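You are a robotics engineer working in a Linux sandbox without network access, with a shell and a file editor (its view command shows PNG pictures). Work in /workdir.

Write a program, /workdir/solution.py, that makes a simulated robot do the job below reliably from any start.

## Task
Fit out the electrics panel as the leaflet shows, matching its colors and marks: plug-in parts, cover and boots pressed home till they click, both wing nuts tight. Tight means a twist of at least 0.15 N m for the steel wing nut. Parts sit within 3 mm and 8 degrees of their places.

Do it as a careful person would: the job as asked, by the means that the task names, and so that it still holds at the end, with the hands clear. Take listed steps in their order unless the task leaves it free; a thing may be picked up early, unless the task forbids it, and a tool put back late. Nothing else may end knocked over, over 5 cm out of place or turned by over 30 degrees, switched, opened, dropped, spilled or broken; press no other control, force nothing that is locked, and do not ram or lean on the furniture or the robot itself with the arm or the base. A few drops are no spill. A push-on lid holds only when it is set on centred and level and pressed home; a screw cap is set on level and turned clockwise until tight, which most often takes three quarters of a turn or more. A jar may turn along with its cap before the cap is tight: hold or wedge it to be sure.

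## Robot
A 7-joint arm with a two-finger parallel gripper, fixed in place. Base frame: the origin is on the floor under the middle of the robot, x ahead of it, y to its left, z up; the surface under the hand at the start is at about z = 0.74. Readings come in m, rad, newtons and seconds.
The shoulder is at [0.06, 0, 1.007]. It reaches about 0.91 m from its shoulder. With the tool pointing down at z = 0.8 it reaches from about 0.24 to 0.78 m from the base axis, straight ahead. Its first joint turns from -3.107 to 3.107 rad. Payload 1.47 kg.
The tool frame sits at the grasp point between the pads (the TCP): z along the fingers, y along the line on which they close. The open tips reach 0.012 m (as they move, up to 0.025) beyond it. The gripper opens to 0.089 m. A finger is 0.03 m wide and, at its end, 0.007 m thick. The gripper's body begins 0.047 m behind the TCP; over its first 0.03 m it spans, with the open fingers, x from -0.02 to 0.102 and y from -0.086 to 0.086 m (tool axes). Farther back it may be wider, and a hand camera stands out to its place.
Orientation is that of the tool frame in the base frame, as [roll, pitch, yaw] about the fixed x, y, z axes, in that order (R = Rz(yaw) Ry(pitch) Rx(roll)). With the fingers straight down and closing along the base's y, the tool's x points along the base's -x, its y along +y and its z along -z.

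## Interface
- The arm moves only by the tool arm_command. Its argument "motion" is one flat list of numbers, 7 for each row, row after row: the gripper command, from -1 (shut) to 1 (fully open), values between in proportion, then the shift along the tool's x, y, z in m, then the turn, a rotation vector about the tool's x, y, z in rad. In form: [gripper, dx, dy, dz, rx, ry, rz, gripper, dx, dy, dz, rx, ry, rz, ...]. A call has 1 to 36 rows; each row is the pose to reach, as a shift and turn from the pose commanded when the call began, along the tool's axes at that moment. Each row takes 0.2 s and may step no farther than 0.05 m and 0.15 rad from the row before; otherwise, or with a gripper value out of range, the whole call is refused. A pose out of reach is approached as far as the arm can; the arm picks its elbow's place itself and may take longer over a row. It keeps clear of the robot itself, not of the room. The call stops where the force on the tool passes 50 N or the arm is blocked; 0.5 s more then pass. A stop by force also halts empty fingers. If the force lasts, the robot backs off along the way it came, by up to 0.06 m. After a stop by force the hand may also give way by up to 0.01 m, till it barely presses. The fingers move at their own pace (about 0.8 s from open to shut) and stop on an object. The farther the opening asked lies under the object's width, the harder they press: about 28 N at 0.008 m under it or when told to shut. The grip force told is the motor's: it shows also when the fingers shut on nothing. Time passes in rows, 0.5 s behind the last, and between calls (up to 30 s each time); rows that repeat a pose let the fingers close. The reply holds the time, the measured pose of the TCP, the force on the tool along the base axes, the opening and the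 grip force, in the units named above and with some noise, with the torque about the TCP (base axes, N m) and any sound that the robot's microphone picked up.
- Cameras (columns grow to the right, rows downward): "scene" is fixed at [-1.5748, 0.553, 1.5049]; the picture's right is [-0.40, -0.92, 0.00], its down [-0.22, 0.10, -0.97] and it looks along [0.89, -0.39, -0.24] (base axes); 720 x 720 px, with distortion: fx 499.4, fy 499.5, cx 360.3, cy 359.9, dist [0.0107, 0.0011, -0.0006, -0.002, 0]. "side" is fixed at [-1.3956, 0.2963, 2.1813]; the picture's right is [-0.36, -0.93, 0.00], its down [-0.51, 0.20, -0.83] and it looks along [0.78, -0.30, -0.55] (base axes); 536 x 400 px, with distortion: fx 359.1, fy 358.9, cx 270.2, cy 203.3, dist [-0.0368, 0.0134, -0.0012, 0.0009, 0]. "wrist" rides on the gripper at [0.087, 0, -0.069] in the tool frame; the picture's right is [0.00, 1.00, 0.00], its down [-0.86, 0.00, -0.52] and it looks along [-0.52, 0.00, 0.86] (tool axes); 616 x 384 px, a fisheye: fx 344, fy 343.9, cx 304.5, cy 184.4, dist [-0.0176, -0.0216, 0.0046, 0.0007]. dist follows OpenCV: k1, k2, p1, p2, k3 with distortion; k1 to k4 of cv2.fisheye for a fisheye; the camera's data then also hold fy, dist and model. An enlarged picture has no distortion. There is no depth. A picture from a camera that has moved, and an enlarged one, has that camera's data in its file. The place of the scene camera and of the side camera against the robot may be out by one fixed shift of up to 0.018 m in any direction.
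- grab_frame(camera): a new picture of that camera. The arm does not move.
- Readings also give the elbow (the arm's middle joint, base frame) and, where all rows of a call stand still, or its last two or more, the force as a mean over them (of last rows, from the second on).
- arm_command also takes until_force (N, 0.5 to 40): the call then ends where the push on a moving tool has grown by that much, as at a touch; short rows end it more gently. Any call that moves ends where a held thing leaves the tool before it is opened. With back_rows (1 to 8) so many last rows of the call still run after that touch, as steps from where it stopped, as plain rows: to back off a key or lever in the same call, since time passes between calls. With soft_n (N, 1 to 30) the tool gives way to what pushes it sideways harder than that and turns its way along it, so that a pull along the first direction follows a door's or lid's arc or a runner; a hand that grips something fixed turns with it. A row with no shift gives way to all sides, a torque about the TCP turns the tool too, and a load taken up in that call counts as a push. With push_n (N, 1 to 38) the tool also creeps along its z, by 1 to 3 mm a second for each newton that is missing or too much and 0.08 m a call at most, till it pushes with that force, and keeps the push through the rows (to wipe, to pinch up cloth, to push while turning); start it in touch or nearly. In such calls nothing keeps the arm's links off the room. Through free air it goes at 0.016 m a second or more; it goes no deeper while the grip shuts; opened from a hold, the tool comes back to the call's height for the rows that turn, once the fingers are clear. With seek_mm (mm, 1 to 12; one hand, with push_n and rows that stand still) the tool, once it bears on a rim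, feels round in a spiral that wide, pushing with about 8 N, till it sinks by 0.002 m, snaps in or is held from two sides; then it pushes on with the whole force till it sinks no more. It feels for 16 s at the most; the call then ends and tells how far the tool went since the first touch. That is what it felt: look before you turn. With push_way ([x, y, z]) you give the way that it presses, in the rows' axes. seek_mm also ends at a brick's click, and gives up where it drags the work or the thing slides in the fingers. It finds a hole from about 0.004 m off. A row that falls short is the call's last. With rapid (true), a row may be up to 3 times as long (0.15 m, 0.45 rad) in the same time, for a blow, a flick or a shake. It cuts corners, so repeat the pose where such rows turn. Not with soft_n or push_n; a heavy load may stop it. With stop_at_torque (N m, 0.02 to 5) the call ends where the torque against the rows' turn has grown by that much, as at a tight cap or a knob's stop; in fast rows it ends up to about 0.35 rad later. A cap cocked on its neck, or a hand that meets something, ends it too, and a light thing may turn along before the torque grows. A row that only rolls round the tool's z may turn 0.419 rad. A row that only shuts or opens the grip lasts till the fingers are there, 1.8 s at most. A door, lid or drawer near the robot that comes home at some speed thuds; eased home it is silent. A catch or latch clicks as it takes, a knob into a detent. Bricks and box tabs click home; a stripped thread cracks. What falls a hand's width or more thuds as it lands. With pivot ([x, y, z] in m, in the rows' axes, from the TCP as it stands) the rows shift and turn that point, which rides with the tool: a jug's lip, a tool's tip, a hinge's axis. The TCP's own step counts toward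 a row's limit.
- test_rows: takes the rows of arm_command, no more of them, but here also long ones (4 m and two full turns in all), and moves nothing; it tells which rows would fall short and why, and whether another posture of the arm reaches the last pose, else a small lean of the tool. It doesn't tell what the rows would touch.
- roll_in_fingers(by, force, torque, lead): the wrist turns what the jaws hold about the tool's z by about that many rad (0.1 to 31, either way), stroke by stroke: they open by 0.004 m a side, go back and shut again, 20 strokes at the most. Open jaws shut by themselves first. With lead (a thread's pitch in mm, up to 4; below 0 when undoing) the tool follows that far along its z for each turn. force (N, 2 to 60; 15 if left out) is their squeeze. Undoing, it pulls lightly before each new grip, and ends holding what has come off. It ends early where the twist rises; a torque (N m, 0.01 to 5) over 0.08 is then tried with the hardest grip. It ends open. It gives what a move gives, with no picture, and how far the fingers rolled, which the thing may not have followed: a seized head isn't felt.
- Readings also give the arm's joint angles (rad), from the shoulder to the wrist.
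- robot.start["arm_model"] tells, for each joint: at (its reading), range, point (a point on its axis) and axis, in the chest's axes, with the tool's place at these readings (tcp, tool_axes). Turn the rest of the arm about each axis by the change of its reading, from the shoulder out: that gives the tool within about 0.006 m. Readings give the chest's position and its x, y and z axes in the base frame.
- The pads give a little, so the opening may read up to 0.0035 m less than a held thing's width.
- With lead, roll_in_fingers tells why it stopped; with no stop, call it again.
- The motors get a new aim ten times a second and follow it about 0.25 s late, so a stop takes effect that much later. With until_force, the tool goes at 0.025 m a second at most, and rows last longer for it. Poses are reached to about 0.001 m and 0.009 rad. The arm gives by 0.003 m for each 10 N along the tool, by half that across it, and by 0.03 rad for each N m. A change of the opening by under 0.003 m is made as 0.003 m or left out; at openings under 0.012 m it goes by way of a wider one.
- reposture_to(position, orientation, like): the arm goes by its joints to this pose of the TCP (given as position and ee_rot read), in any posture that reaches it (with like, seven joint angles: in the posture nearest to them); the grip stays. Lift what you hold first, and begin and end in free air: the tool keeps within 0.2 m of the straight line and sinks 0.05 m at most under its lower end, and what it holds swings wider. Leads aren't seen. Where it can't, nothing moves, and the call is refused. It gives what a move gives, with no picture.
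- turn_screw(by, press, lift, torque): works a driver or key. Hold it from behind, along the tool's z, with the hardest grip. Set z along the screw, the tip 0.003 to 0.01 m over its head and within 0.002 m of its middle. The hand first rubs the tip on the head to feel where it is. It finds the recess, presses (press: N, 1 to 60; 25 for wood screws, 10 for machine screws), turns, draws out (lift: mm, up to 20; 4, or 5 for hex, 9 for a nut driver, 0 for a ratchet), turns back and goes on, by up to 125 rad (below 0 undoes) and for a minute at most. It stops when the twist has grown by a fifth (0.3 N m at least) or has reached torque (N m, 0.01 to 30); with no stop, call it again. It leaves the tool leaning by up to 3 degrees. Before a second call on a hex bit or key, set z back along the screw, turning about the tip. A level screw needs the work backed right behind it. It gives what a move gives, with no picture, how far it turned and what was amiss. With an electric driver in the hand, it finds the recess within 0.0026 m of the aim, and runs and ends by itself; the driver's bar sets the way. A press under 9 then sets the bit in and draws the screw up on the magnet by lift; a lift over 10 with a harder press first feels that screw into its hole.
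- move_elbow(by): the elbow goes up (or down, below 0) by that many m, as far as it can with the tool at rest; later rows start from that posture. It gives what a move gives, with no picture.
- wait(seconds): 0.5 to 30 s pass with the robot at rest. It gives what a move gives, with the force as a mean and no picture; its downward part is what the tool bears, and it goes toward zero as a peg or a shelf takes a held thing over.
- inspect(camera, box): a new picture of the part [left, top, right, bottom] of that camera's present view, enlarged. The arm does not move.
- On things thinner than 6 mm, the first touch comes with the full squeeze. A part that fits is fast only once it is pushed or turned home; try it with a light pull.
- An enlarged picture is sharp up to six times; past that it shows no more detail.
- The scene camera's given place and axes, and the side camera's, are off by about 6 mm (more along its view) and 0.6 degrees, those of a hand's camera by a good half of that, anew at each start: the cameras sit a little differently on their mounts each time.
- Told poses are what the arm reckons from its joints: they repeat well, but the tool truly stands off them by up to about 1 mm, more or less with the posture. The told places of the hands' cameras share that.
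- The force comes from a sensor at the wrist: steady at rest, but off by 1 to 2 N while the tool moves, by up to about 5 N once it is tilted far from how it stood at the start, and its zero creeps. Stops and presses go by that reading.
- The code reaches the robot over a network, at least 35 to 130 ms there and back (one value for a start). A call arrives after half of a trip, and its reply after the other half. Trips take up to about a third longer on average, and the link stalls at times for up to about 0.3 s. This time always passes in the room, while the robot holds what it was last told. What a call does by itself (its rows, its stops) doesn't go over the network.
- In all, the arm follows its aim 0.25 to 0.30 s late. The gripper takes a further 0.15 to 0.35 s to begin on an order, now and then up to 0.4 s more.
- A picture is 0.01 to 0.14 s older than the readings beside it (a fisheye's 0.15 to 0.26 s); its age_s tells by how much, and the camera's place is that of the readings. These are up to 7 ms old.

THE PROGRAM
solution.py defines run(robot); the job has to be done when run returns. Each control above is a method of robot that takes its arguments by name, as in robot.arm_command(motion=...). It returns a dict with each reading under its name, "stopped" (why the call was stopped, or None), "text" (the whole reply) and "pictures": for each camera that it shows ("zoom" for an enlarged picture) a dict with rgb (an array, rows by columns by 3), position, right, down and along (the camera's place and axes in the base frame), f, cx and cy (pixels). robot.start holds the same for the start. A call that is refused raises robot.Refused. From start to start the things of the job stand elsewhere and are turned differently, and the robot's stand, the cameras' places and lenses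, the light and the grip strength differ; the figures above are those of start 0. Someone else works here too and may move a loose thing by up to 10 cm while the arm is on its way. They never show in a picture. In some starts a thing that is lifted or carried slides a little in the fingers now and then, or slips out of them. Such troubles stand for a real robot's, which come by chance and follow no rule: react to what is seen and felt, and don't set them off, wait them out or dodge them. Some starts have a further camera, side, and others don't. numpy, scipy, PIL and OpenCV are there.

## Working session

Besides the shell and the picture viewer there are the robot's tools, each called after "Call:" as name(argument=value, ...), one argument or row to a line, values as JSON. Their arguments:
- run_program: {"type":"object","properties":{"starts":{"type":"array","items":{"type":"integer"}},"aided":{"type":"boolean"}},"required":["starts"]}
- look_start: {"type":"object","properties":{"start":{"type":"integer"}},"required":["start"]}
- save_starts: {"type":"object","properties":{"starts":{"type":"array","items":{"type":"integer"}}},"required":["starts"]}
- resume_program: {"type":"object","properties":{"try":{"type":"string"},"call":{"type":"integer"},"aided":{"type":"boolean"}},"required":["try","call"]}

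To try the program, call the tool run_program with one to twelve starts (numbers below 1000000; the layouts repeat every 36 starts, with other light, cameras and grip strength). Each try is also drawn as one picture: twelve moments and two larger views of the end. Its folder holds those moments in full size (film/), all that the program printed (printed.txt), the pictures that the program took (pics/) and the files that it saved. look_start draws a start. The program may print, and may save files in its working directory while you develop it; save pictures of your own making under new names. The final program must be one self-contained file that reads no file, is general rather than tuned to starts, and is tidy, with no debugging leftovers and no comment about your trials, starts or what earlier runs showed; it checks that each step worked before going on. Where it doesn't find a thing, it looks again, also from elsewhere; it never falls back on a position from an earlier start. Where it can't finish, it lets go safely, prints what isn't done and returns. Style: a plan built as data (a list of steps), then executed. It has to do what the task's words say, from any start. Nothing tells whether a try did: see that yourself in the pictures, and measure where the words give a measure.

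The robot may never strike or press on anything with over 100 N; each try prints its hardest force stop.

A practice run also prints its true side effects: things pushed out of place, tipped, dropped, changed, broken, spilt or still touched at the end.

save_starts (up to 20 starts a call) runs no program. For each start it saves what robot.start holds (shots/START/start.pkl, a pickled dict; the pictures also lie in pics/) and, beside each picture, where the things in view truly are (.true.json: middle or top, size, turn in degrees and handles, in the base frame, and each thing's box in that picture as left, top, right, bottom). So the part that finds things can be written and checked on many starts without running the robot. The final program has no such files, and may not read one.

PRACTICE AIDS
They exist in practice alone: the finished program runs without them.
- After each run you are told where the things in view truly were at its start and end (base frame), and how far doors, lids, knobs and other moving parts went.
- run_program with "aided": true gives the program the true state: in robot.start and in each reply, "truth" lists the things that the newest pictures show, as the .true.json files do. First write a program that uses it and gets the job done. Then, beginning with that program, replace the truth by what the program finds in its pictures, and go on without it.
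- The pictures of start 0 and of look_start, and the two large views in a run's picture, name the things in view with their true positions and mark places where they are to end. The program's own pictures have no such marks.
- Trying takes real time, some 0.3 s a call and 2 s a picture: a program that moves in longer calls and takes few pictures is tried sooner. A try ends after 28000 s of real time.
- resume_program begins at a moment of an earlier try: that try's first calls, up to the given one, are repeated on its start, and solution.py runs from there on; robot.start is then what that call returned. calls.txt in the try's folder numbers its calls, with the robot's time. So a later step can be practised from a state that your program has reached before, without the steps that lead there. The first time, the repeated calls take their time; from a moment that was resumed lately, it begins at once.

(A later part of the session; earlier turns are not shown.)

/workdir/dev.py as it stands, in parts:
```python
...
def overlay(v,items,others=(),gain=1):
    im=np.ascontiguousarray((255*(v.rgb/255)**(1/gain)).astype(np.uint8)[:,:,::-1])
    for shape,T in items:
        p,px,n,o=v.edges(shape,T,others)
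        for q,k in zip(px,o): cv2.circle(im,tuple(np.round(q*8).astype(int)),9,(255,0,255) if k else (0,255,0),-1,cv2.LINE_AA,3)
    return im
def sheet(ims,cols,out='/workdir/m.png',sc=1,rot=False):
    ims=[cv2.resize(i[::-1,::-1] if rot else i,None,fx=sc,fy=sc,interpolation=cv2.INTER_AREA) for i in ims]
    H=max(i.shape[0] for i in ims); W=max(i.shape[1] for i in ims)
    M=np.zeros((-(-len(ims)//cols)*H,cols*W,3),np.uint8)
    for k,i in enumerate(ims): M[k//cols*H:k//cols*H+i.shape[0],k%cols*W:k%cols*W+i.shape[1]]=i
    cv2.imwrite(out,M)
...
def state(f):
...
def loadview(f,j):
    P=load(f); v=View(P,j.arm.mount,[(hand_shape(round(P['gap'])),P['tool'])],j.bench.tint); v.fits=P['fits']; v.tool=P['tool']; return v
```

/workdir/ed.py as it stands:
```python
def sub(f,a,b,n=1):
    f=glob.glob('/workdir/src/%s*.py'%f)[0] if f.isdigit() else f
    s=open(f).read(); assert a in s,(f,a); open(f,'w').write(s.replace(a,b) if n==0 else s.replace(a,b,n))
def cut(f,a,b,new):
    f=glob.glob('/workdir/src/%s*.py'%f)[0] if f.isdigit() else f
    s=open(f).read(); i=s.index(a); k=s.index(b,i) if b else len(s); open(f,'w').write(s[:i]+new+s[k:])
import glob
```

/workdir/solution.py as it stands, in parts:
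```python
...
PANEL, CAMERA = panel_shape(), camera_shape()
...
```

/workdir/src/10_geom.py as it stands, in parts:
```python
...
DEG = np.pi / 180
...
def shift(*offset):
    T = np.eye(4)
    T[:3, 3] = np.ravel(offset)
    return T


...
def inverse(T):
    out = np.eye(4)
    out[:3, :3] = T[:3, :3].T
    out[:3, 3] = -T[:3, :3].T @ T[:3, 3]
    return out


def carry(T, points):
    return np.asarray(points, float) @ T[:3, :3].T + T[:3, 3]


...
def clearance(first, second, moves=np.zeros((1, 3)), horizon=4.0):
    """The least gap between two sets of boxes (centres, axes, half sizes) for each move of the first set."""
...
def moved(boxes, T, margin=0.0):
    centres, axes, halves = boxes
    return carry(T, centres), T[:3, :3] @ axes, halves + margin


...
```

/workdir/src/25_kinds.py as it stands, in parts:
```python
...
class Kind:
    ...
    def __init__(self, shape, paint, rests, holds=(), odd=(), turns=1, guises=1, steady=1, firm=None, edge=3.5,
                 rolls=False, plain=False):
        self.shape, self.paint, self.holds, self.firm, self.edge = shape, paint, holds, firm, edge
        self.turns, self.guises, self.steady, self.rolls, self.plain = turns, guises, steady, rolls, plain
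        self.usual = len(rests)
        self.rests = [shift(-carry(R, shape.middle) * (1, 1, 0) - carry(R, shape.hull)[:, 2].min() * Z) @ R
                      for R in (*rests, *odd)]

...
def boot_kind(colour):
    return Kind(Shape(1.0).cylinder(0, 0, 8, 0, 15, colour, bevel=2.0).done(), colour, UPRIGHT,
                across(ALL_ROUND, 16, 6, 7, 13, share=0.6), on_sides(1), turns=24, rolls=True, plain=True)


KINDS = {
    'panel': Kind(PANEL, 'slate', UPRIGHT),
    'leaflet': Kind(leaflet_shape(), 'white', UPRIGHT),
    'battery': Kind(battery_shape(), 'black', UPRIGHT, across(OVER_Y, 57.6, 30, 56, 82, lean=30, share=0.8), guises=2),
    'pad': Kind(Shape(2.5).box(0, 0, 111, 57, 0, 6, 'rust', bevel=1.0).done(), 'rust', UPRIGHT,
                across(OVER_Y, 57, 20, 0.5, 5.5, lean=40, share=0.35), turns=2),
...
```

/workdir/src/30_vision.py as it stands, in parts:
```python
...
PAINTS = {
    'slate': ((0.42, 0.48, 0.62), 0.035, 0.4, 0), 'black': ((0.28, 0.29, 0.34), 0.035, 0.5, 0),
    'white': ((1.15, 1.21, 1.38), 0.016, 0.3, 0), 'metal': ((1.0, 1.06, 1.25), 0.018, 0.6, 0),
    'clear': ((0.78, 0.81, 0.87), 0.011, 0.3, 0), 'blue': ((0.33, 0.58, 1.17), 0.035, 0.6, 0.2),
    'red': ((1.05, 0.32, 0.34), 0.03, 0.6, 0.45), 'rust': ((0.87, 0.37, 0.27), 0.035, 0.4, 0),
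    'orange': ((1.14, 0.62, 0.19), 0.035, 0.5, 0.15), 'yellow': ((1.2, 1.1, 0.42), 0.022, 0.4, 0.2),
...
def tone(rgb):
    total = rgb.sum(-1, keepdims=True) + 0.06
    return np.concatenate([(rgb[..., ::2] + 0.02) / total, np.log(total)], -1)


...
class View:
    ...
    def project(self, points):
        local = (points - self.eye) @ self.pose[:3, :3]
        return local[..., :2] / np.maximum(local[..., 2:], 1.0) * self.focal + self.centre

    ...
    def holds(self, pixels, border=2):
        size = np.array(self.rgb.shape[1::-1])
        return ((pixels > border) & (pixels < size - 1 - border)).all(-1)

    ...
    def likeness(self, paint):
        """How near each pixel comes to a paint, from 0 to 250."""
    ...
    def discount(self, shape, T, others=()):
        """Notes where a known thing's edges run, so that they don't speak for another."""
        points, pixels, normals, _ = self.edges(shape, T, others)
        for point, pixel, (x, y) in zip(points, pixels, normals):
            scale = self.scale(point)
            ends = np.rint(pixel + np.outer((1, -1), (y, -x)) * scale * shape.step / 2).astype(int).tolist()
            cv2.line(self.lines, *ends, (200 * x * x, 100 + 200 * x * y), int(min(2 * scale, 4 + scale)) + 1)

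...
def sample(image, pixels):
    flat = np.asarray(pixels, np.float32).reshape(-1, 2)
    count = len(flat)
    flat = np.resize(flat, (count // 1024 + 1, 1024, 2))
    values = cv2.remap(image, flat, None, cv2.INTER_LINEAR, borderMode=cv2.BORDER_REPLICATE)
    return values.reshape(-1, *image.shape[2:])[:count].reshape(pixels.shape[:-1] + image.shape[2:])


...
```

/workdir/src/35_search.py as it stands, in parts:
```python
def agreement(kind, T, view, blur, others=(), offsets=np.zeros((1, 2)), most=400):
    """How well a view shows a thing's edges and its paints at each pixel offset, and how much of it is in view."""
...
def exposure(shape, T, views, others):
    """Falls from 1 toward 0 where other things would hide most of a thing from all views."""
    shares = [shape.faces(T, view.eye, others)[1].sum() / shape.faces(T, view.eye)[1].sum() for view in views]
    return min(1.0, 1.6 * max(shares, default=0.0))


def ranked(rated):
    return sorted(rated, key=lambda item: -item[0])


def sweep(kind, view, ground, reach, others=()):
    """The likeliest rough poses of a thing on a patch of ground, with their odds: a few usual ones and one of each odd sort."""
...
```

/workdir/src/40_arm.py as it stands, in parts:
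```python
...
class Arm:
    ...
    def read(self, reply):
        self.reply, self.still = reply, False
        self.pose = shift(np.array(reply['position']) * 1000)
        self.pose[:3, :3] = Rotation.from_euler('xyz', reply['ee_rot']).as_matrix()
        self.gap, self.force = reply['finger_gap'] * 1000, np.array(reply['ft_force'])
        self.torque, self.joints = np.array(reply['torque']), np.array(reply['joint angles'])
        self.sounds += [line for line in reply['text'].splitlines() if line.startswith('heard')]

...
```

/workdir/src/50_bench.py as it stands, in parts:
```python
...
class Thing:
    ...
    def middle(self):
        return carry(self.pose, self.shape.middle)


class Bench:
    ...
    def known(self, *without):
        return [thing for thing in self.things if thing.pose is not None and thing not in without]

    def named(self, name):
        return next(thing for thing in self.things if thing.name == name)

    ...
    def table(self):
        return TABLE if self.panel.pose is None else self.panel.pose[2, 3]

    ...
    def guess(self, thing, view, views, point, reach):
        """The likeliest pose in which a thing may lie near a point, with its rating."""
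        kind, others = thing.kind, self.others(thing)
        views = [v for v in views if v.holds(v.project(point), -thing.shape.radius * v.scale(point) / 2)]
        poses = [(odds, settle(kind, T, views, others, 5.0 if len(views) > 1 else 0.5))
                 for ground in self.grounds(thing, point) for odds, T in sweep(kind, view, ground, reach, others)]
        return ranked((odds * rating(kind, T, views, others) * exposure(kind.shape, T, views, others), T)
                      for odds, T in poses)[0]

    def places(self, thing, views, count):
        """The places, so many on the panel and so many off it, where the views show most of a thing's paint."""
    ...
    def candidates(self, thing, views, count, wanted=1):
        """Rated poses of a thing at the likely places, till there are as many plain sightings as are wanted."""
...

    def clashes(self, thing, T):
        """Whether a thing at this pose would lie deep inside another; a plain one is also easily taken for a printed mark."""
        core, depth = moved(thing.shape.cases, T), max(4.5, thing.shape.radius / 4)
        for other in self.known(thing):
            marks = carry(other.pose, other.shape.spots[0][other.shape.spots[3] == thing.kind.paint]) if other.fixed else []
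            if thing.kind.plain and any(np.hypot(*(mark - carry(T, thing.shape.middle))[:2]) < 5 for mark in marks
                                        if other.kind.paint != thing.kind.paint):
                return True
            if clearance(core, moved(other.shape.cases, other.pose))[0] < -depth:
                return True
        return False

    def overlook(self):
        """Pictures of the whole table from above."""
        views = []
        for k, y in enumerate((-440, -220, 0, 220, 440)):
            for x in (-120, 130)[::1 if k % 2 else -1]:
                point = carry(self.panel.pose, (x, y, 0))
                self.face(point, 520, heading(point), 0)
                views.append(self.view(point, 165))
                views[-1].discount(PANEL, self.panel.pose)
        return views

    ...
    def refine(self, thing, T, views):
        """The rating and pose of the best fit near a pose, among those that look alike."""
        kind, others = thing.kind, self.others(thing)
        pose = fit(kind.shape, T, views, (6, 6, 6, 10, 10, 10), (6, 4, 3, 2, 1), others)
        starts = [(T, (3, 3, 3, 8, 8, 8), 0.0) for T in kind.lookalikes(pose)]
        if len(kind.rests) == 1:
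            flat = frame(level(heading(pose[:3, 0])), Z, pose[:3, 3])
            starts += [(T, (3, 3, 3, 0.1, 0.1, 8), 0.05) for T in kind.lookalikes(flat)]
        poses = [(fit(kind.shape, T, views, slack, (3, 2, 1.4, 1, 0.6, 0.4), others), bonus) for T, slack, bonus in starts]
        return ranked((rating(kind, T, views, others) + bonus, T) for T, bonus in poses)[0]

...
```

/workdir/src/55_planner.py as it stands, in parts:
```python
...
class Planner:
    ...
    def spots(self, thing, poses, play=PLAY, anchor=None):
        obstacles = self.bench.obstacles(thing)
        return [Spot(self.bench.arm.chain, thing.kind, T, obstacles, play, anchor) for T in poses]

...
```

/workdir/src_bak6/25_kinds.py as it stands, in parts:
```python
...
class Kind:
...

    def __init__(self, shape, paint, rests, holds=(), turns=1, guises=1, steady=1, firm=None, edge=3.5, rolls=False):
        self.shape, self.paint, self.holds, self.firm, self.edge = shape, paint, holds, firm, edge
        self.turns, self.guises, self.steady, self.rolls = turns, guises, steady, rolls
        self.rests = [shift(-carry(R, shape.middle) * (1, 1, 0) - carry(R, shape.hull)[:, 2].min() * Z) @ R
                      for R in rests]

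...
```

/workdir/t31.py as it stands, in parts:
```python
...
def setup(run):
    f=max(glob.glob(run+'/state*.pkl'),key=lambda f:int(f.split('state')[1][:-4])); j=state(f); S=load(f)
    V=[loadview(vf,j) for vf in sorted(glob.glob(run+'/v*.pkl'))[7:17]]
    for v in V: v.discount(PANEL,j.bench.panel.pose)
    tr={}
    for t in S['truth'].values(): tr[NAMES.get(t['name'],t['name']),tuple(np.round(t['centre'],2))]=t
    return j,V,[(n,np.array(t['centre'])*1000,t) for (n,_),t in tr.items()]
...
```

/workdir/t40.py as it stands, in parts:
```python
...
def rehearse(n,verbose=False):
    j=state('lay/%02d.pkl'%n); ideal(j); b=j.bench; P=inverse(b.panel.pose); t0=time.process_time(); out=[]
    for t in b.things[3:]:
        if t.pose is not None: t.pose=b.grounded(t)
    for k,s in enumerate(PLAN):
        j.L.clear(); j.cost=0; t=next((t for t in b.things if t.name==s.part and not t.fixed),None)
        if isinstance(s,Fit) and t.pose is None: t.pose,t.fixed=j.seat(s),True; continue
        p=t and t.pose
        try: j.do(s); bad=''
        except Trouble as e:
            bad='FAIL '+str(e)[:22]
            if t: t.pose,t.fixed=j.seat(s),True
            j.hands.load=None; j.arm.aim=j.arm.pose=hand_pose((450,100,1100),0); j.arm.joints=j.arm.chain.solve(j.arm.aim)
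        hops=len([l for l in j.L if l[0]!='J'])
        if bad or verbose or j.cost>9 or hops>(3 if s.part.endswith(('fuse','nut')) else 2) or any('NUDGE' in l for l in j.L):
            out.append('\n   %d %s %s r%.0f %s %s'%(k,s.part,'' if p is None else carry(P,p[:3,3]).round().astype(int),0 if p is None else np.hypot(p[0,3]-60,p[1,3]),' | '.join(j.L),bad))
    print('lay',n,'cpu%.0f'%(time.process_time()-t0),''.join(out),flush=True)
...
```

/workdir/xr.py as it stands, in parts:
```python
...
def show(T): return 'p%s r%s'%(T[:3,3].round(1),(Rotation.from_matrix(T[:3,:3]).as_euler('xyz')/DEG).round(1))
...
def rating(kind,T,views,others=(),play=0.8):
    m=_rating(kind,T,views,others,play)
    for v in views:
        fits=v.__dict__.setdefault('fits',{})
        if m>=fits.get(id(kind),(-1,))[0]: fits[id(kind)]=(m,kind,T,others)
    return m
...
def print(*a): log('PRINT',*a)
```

View /workdir/m.png

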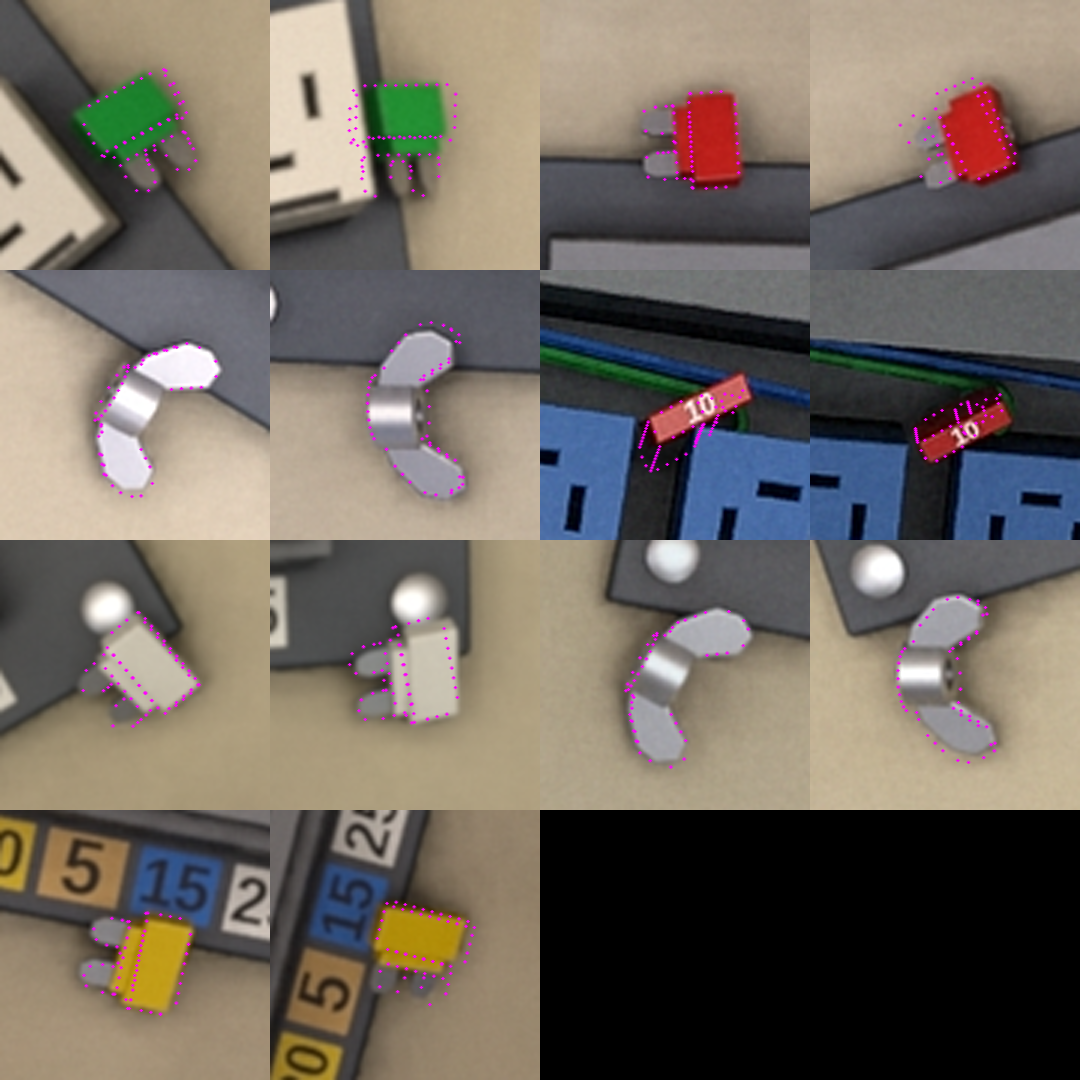

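```bash
cd /workdir; cat > e.py <<'E'
exec(open('/workdir/ed.py').read())
sub('50',"views = [v for v in views if v.holds(","views = [v for v in views if v is view or v.holds(")
sub('/workdir/t31.py',"[7:17]","[slice(-10,None) if '/044' in run or '/045' in run else slice(7,17)]")
E
python3 e.py; (python3 t33.py '04[46]_*' > /tmp/a.txt 2>&1 & python3 t33.py '04[57]_*' > /tmp/b.txt 2>&1; wait) & sleep 575; cat /tmp/a.txt /tmp/b.txt | cut -c1-200
```

```text
start36 cpu30 [] doubt []
start37 cpu13 [] doubt []
start38 cpu11 [] doubt []
start39 cpu11 [] doubt []
start40 cpu15 [] doubt []
start41 cpu19 [] doubt ['red fuse 0.40']
start42 cpu11 [] doubt []
start43 cpu19 [] doubt []
start44 cpu18 ['MISSING cover'] doubt []
start54 cpu13 [] doubt []
start55 cpu42 ['green fuse[152. -47.  -1.] t90/89 0.27'] doubt ['green fuse 0.27']
start56 cpu9 [] doubt []
start57 cpu11 [] doubt []
start58 cpu10 [] doubt []
start59 cpu20 ['red fuse[199.  -6.  -9.] t90/90 0.38'] doubt ['red fuse 0.38']
start60 cpu19 ['beige fuse[-9.  1.  1.] t90/90 0.37'] doubt ['beige fuse 0.37']
start61 cpu15 [] doubt ['red fuse 0.50']
start62 cpu16 ['blue fuse[ 56. -14.  -7.] t89/90 0.40'] doubt ['blue fuse 0.40']
start45 cpu11 [] doubt []
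start46 cpu17 [] doubt []
start47 cpu18 [] doubt []
start48 cpu15 [] doubt []
start49 cpu23 ['moved? flasher 18 0.47'] doubt []
start50 cpu17 [] doubt []
start51 cpu12 [] doubt []
start52 cpu12 [] doubt []
start53 cpu14 [] doubt []
start63 cpu15 [] doubt []
start64 cpu16 [] doubt []
start65 cpu42 ['yellow fuse[-18. -35.  -2.] t91/90 0.29'] doubt ['yellow fuse 0.29']
start66 cpu22 [] doubt ['green fuse 0.30']
start67 cpu18 [] doubt []
start68 cpu10 [] doubt []
start69 cpu10 [] doubt []
start70 cpu10 [] doubt []
start71 cpu10 [] doubt []
```

```bash
cd /workdir; cat > e.py <<'E'
exec(open('/workdir/ed.py').read())
cut('50','    def clashes','    def overlook','''    def clashes(self, thing, T):
        """Whether a thing at this pose would lie deep inside another."""
        core, depth = moved(thing.shape.cases, T), max(4.5, thing.shape.radius / 4)
        return any(clearance(core, moved(other.shape.cases, other.pose))[0] < -depth for other in self.known(thing))

    def credit(self, thing, T, views):
        """A pose's rating, lowered where it is mostly hidden or may be just a printed mark of the thing's colour."""
        kind, others = thing.kind, self.others(thing)
        marks = np.vstack([carry(other.pose, other.shape.spots[0][other.shape.spots[3] == kind.paint])
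                           for other in self.known(thing) if other.fixed and other.kind.paint != kind.paint])
        printed = (np.linalg.norm((marks - carry(T, kind.shape.middle))[:, :2], axis=1) < 9).any()
        return rating(kind, T, views, others) * exposure(kind.shape, T, views, others) * (0.6 if printed else 1.0)

''')
sub('50',"""        return ranked((odds * rating(kind, T, views, others) * exposure(kind.shape, T, views, others), T)
                      for odds, T in poses)[0]""","""        return ranked((odds * self.credit(thing, T, views), T) for odds, T in poses)[0]""")
sub('50',"ranked((rating(kind, T, views, others) + bonus, T)","ranked((self.credit(thing, T, views) + bonus, T)")
sub('25',",\n                 rolls=False, plain=False):",",\n                 rolls=False):")
sub('25',"self.rolls, self.plain = turns, guises, steady, rolls, plain","self.rolls = turns, guises, steady, rolls")
sub('25',", plain=True)",")")
E
python3 e.py; cat > t37.py <<'E'
exec(open('t31.py').read().split("if __name__")[0])
ims=[]
j,V,tr=setup('runs/044_start44'); b=j.bench; th=b.named('cover'); P=inverse(b.panel.pose); c=th.middle()
for t in b.things:
    if t is th or t.shape.radius<45: t.pose=None
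v=min(V,key=lambda v:np.abs(v.project(c)-308).max()); m,T=b.guess(th,v,V,c,6); print(carry(P,c),'true %.2f'%m,show(P@T),b.clashes(th,T))
print('    ',[(round(float(m),2),carry(P,T[:3,3]).round().tolist()) for m,T in b.candidates(th,V,8)])
ims+=[overlay(v,[(th.shape,T)]),cv2.cvtColor(v.likeness(th.kind.paint),cv2.COLOR_GRAY2BGR)]
j,V,tr=setup('runs/046_start55'); b=j.bench; th=b.named('green fuse'); P=inverse(b.panel.pose)
W=[loadview(f,j) for f in sorted(glob.glob('runs/046_start55/v*.pkl'))[-2:]]
for v in W: v.discount(PANEL,b.panel.pose)
m,T=b.refine(th,W[0].fits[0][2],W); print(m,show(P@T),[agreement(th.kind,T,v,0.3)[0].ravel() for v in W])
m,T=b.refine(th,b.guess(th,W[0],W,carry(T,th.shape.middle),9)[1],W); print(m,show(P@T),[agreement(th.kind,T,v,0.3)[0].ravel() for v in W])
ims+=[overlay(v,[(th.shape,T)]) for v in W]
sheet(ims,4,sc=0.55)
E
python3 t37.py
```

```text
[ 188.77 -366.78   11.55] true 0.67 p=[ 188.75 -366.77   -0.13] r=[ 0.06  0.06 -5.43] False
     [(0.12, [237.0, -326.0, -0.0]), (0.12, [-246.0, 273.0, 1.0]), (0.13, [-282.0, 387.0, 1.0]), (0.13, [-304.0, -248.0, -0.0]), (0.11, [-250.0, -463.0, -0.0]), (0.12, [-282.0, -117.0, 0.0]), (0.11, [-242.0, 140.0, 0.0]), (0.29, [-150.0, -319.0, -1.0]), (0.03, [45.0, -85.0, -0.0])]
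0.4057953261278862 p=[ -14.03 -153.89    6.87] r=[ 89.38 -37.25  92.05] [array([0.69, 0.2 ]), array([0.74, 0.44])]
0.4057591407544756 p=[ -14.03 -153.89    6.87] r=[ 89.39 -37.25  92.05] [array([0.69, 0.2 ]), array([0.74, 0.44])]
```

View /workdir/m.png

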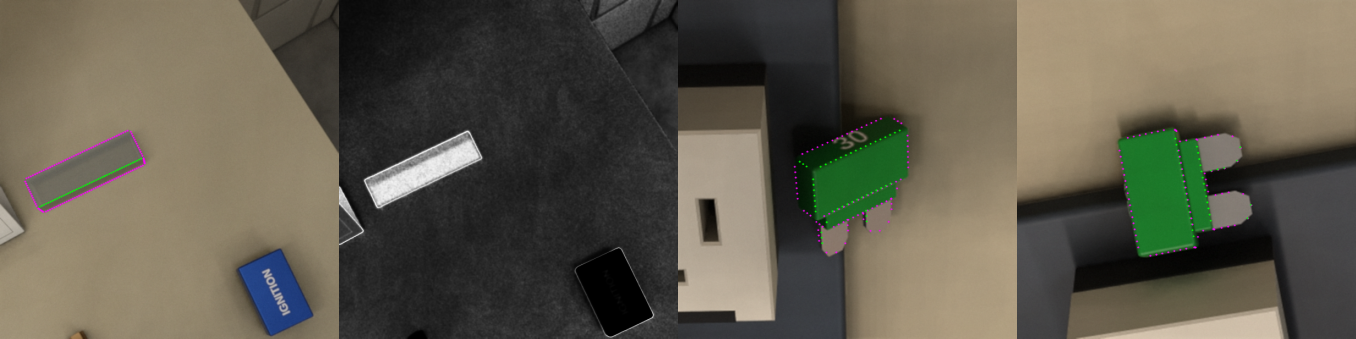

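```bash
cd /workdir; cat > t37.py <<'E'
exec(open('t31.py').read().split("if __name__")[0])
np.set_printoptions(precision=3)
j,V,tr=setup('runs/044_start44'); b=j.bench; th=b.named('cover'); P=inverse(b.panel.pose); c=th.middle()
for t in b.things:
    if t is th or t.shape.radius<45: t.pose=None
for p,v in list(b.places(th,V,3))[:2]:
    print(carry(P,p),V.index(v),[show(P@T) for o,T in sweep(th.kind,v,shift(*p[:2],b.table()),49,b.others(th))])
C=collections.defaultdict(list)
for run in sorted(glob.glob('runs/04[4567]_*')):
    j,V,tr=setup(run); b=j.bench; L=state('lay/%02d.pkl'%(int(run[-2:])%36)).bench
    for t in L.known():
        if not t.name.endswith(('fuse','boot','flasher','unit')): continue
        for n,c,x in tr:
            if n==t.name and np.linalg.norm(c-t.middle())<8 or (n==t.name and 'fuse' in n and abs(x['tilt']-90)<10):
                p=c+(0,0,2) if 'fuse' not in n else c+2.5*Z+3*np.array([np.sin(x['yaw']*DEG),-np.cos(x['yaw']*DEG),0]) if np.linalg.norm(c-t.middle())>8 else carry(t.pose,(0,0,7.5))+2.5*Z
                if 'fuse' not in n: p=t.middle()+Z*(t.shape.hull[:,2].max()/2-1)+(t.pose[:3,0]*15 if 'unit' in n else 0)
                for v in V:
                    if v.holds(v.project(p),20): C[n].append(np.r_[tone(sample(v.rgb,v.project(p)[None])[0]/v.tint),int(run[-2:])])
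for n,A in C.items():
    A=np.array(A); pure=tone(np.array(PAINTS[KINDS[n].paint][0])); g=(tone(np.array(PAINTS['white'][0]))-pure)[:2]
    s=(A[:,:2]-pure[:2])@g/(g@g); o=(A[:,:2]-pure[:2])@(g[::-1]*(1,-1))/np.linalg.norm(g)
    print(n,len(A),'share',np.percentile(s,[0,3,20,50,80,97]).round(2),'off',np.percentile(o,[3,50,97]),'light',np.percentile(A[:,2]-pure[2],[0,3,50,97]).round(2),A[s.argmin()])
E
python3 t37.py 2>&1 | tail -20
```

```text
/workdir/t37.py:21: RuntimeWarning: invalid value encountered in divide
  s=(A[:,:2]-pure[:2])@g/(g@g); o=(A[:,:2]-pure[:2])@(g[::-1]*(1,-1))/np.linalg.norm(g)
[ 192.744 -338.171   18.143] 3 ['p=[ 230.25 -317.28   -0.58] r=[ 0.04 -0.08 99.03]', 'p=[ 234.42 -321.45   -0.59] r=[ 0.05 -0.07 87.03]', 'p=[ 196.93 -400.7    -0.66] r=[  0.03   0.08 -32.97]']
[-252.367  261.119   19.257] 6 ['p=[-252.39  277.82    0.56] r=[ 0.06  0.06 -8.97]', 'p=[-244.06  286.17    0.56] r=[  0.05   0.07 -20.97]', 'p=[-289.91  248.61    0.56] r=[ 0.04 -0.08 99.03]']
red boot 62 share [-0.25 -0.21 -0.14 -0.1  -0.05 -0.01] off [-0.004  0.001  0.004] light [-0.28 -0.21 -0.02  0.05] [ 0.681  0.163  0.325 65.   ]
black boot 60 share [-6.18 -4.72 -2.11 -0.63  0.45  1.64] off [-0.016  0.001  0.014] light [-0.41 -0.32 -0.11  0.06] [ 0.308  0.393 -0.286 61.   ]
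green fuse 72 share [-0.67 -0.4  -0.09  0.11  0.32  0.48] off [-0.022 -0.002  0.018] light [-0.54 -0.26  0.12  0.41] [ 0.123  0.277  0.538 66.   ]
red fuse 70 share [-0.39 -0.12  0.15  0.32  0.48  0.66] off [-0.004  0.002  0.011] light [-0.36 -0.07  0.23  0.49] [ 0.72   0.137  0.217 59.   ]
yellow fuse 66 share [-0.45 -0.32 -0.12  0.11  0.26  0.36] off [-0.007 -0.001  0.003] light [-0.13 -0.1   0.06  0.22] [ 0.491  0.061  0.919 47.   ]
beige fuse 71 share [-0.13 -0.11  0.05  0.16  0.28  0.36] off [-0.003  0.     0.002] light [-0.13 -0.05  0.05  0.19] [ 0.404  0.247  0.921 36.   ]
blue fuse 64 share [-0.34 -0.19  0.04  0.2   0.36  0.41] off [-0.004 -0.     0.01 ] light [-0.17 -0.01  0.27  0.4 ] [ 0.104  0.612  0.608 67.   ]
white fuse 64 share [nan nan nan nan nan nan] off [nan nan nan] light [-0.01  0.01  0.09  0.24] [ 0.305  0.367  1.403 36.   ]
ignition unit 14 share [-0.35 -0.32 -0.25 -0.21 -0.11 -0.11] off [-0.013 -0.006 -0.003] light [-0.34 -0.3   0.06  0.19] [ 0.123  0.629  0.421 56.   ]
flasher 23 share [0.03 0.09 0.2  0.27 0.35 0.38] off [0.    0.005 0.009] light [-0.06  0.03  0.24  0.32] [ 0.569  0.113  0.64  39.   ]
```

```bash
cd /workdir; ls; wc -l src/*
```

```text
a.txt
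build.py
c1.pkl
c2.pkl
cal1.pkl
dev.py
e.py
e1.py
ed.py
lay
lg.sh
lib0.py
m.png
m2.png
mk.py
mon.sh
mont.py
p.out
pics
runs
shots
solution.py
src
src_bak5
src_bak6
start0
sum.sh
sv.py
t1.py
t10.py
t11.py
t12.py
t13.py
t14.py
t15.py
t16.py
t17.py
t18.py
t19.py
t2.py
t20.py
t21.py
t22.py
t23.py
t24.py
t25.py
t26.py
t27.py
t28.py
t29.py
t3.py
t30.py
t31.py
t32.py
t33.py
t34.py
t35.py
t36.py
t37.py
t4.py
t40.py
t5.py
t6.py
t7.py
t8.py
t9.py
tr.py
tri.py
x1.py
x2.py
xa.py
xr.py
  250 src/10_geom.py
  147 src/20_models.py
  113 src/25_kinds.py
  220 src/30_vision.py
  113 src/35_search.py
  247 src/40_arm.py
  315 src/50_bench.py
  171 src/55_planner.py
  186 src/60_hands.py
   84 src/65_wrench.py
  130 src/70_plan.py
 1976 total
```

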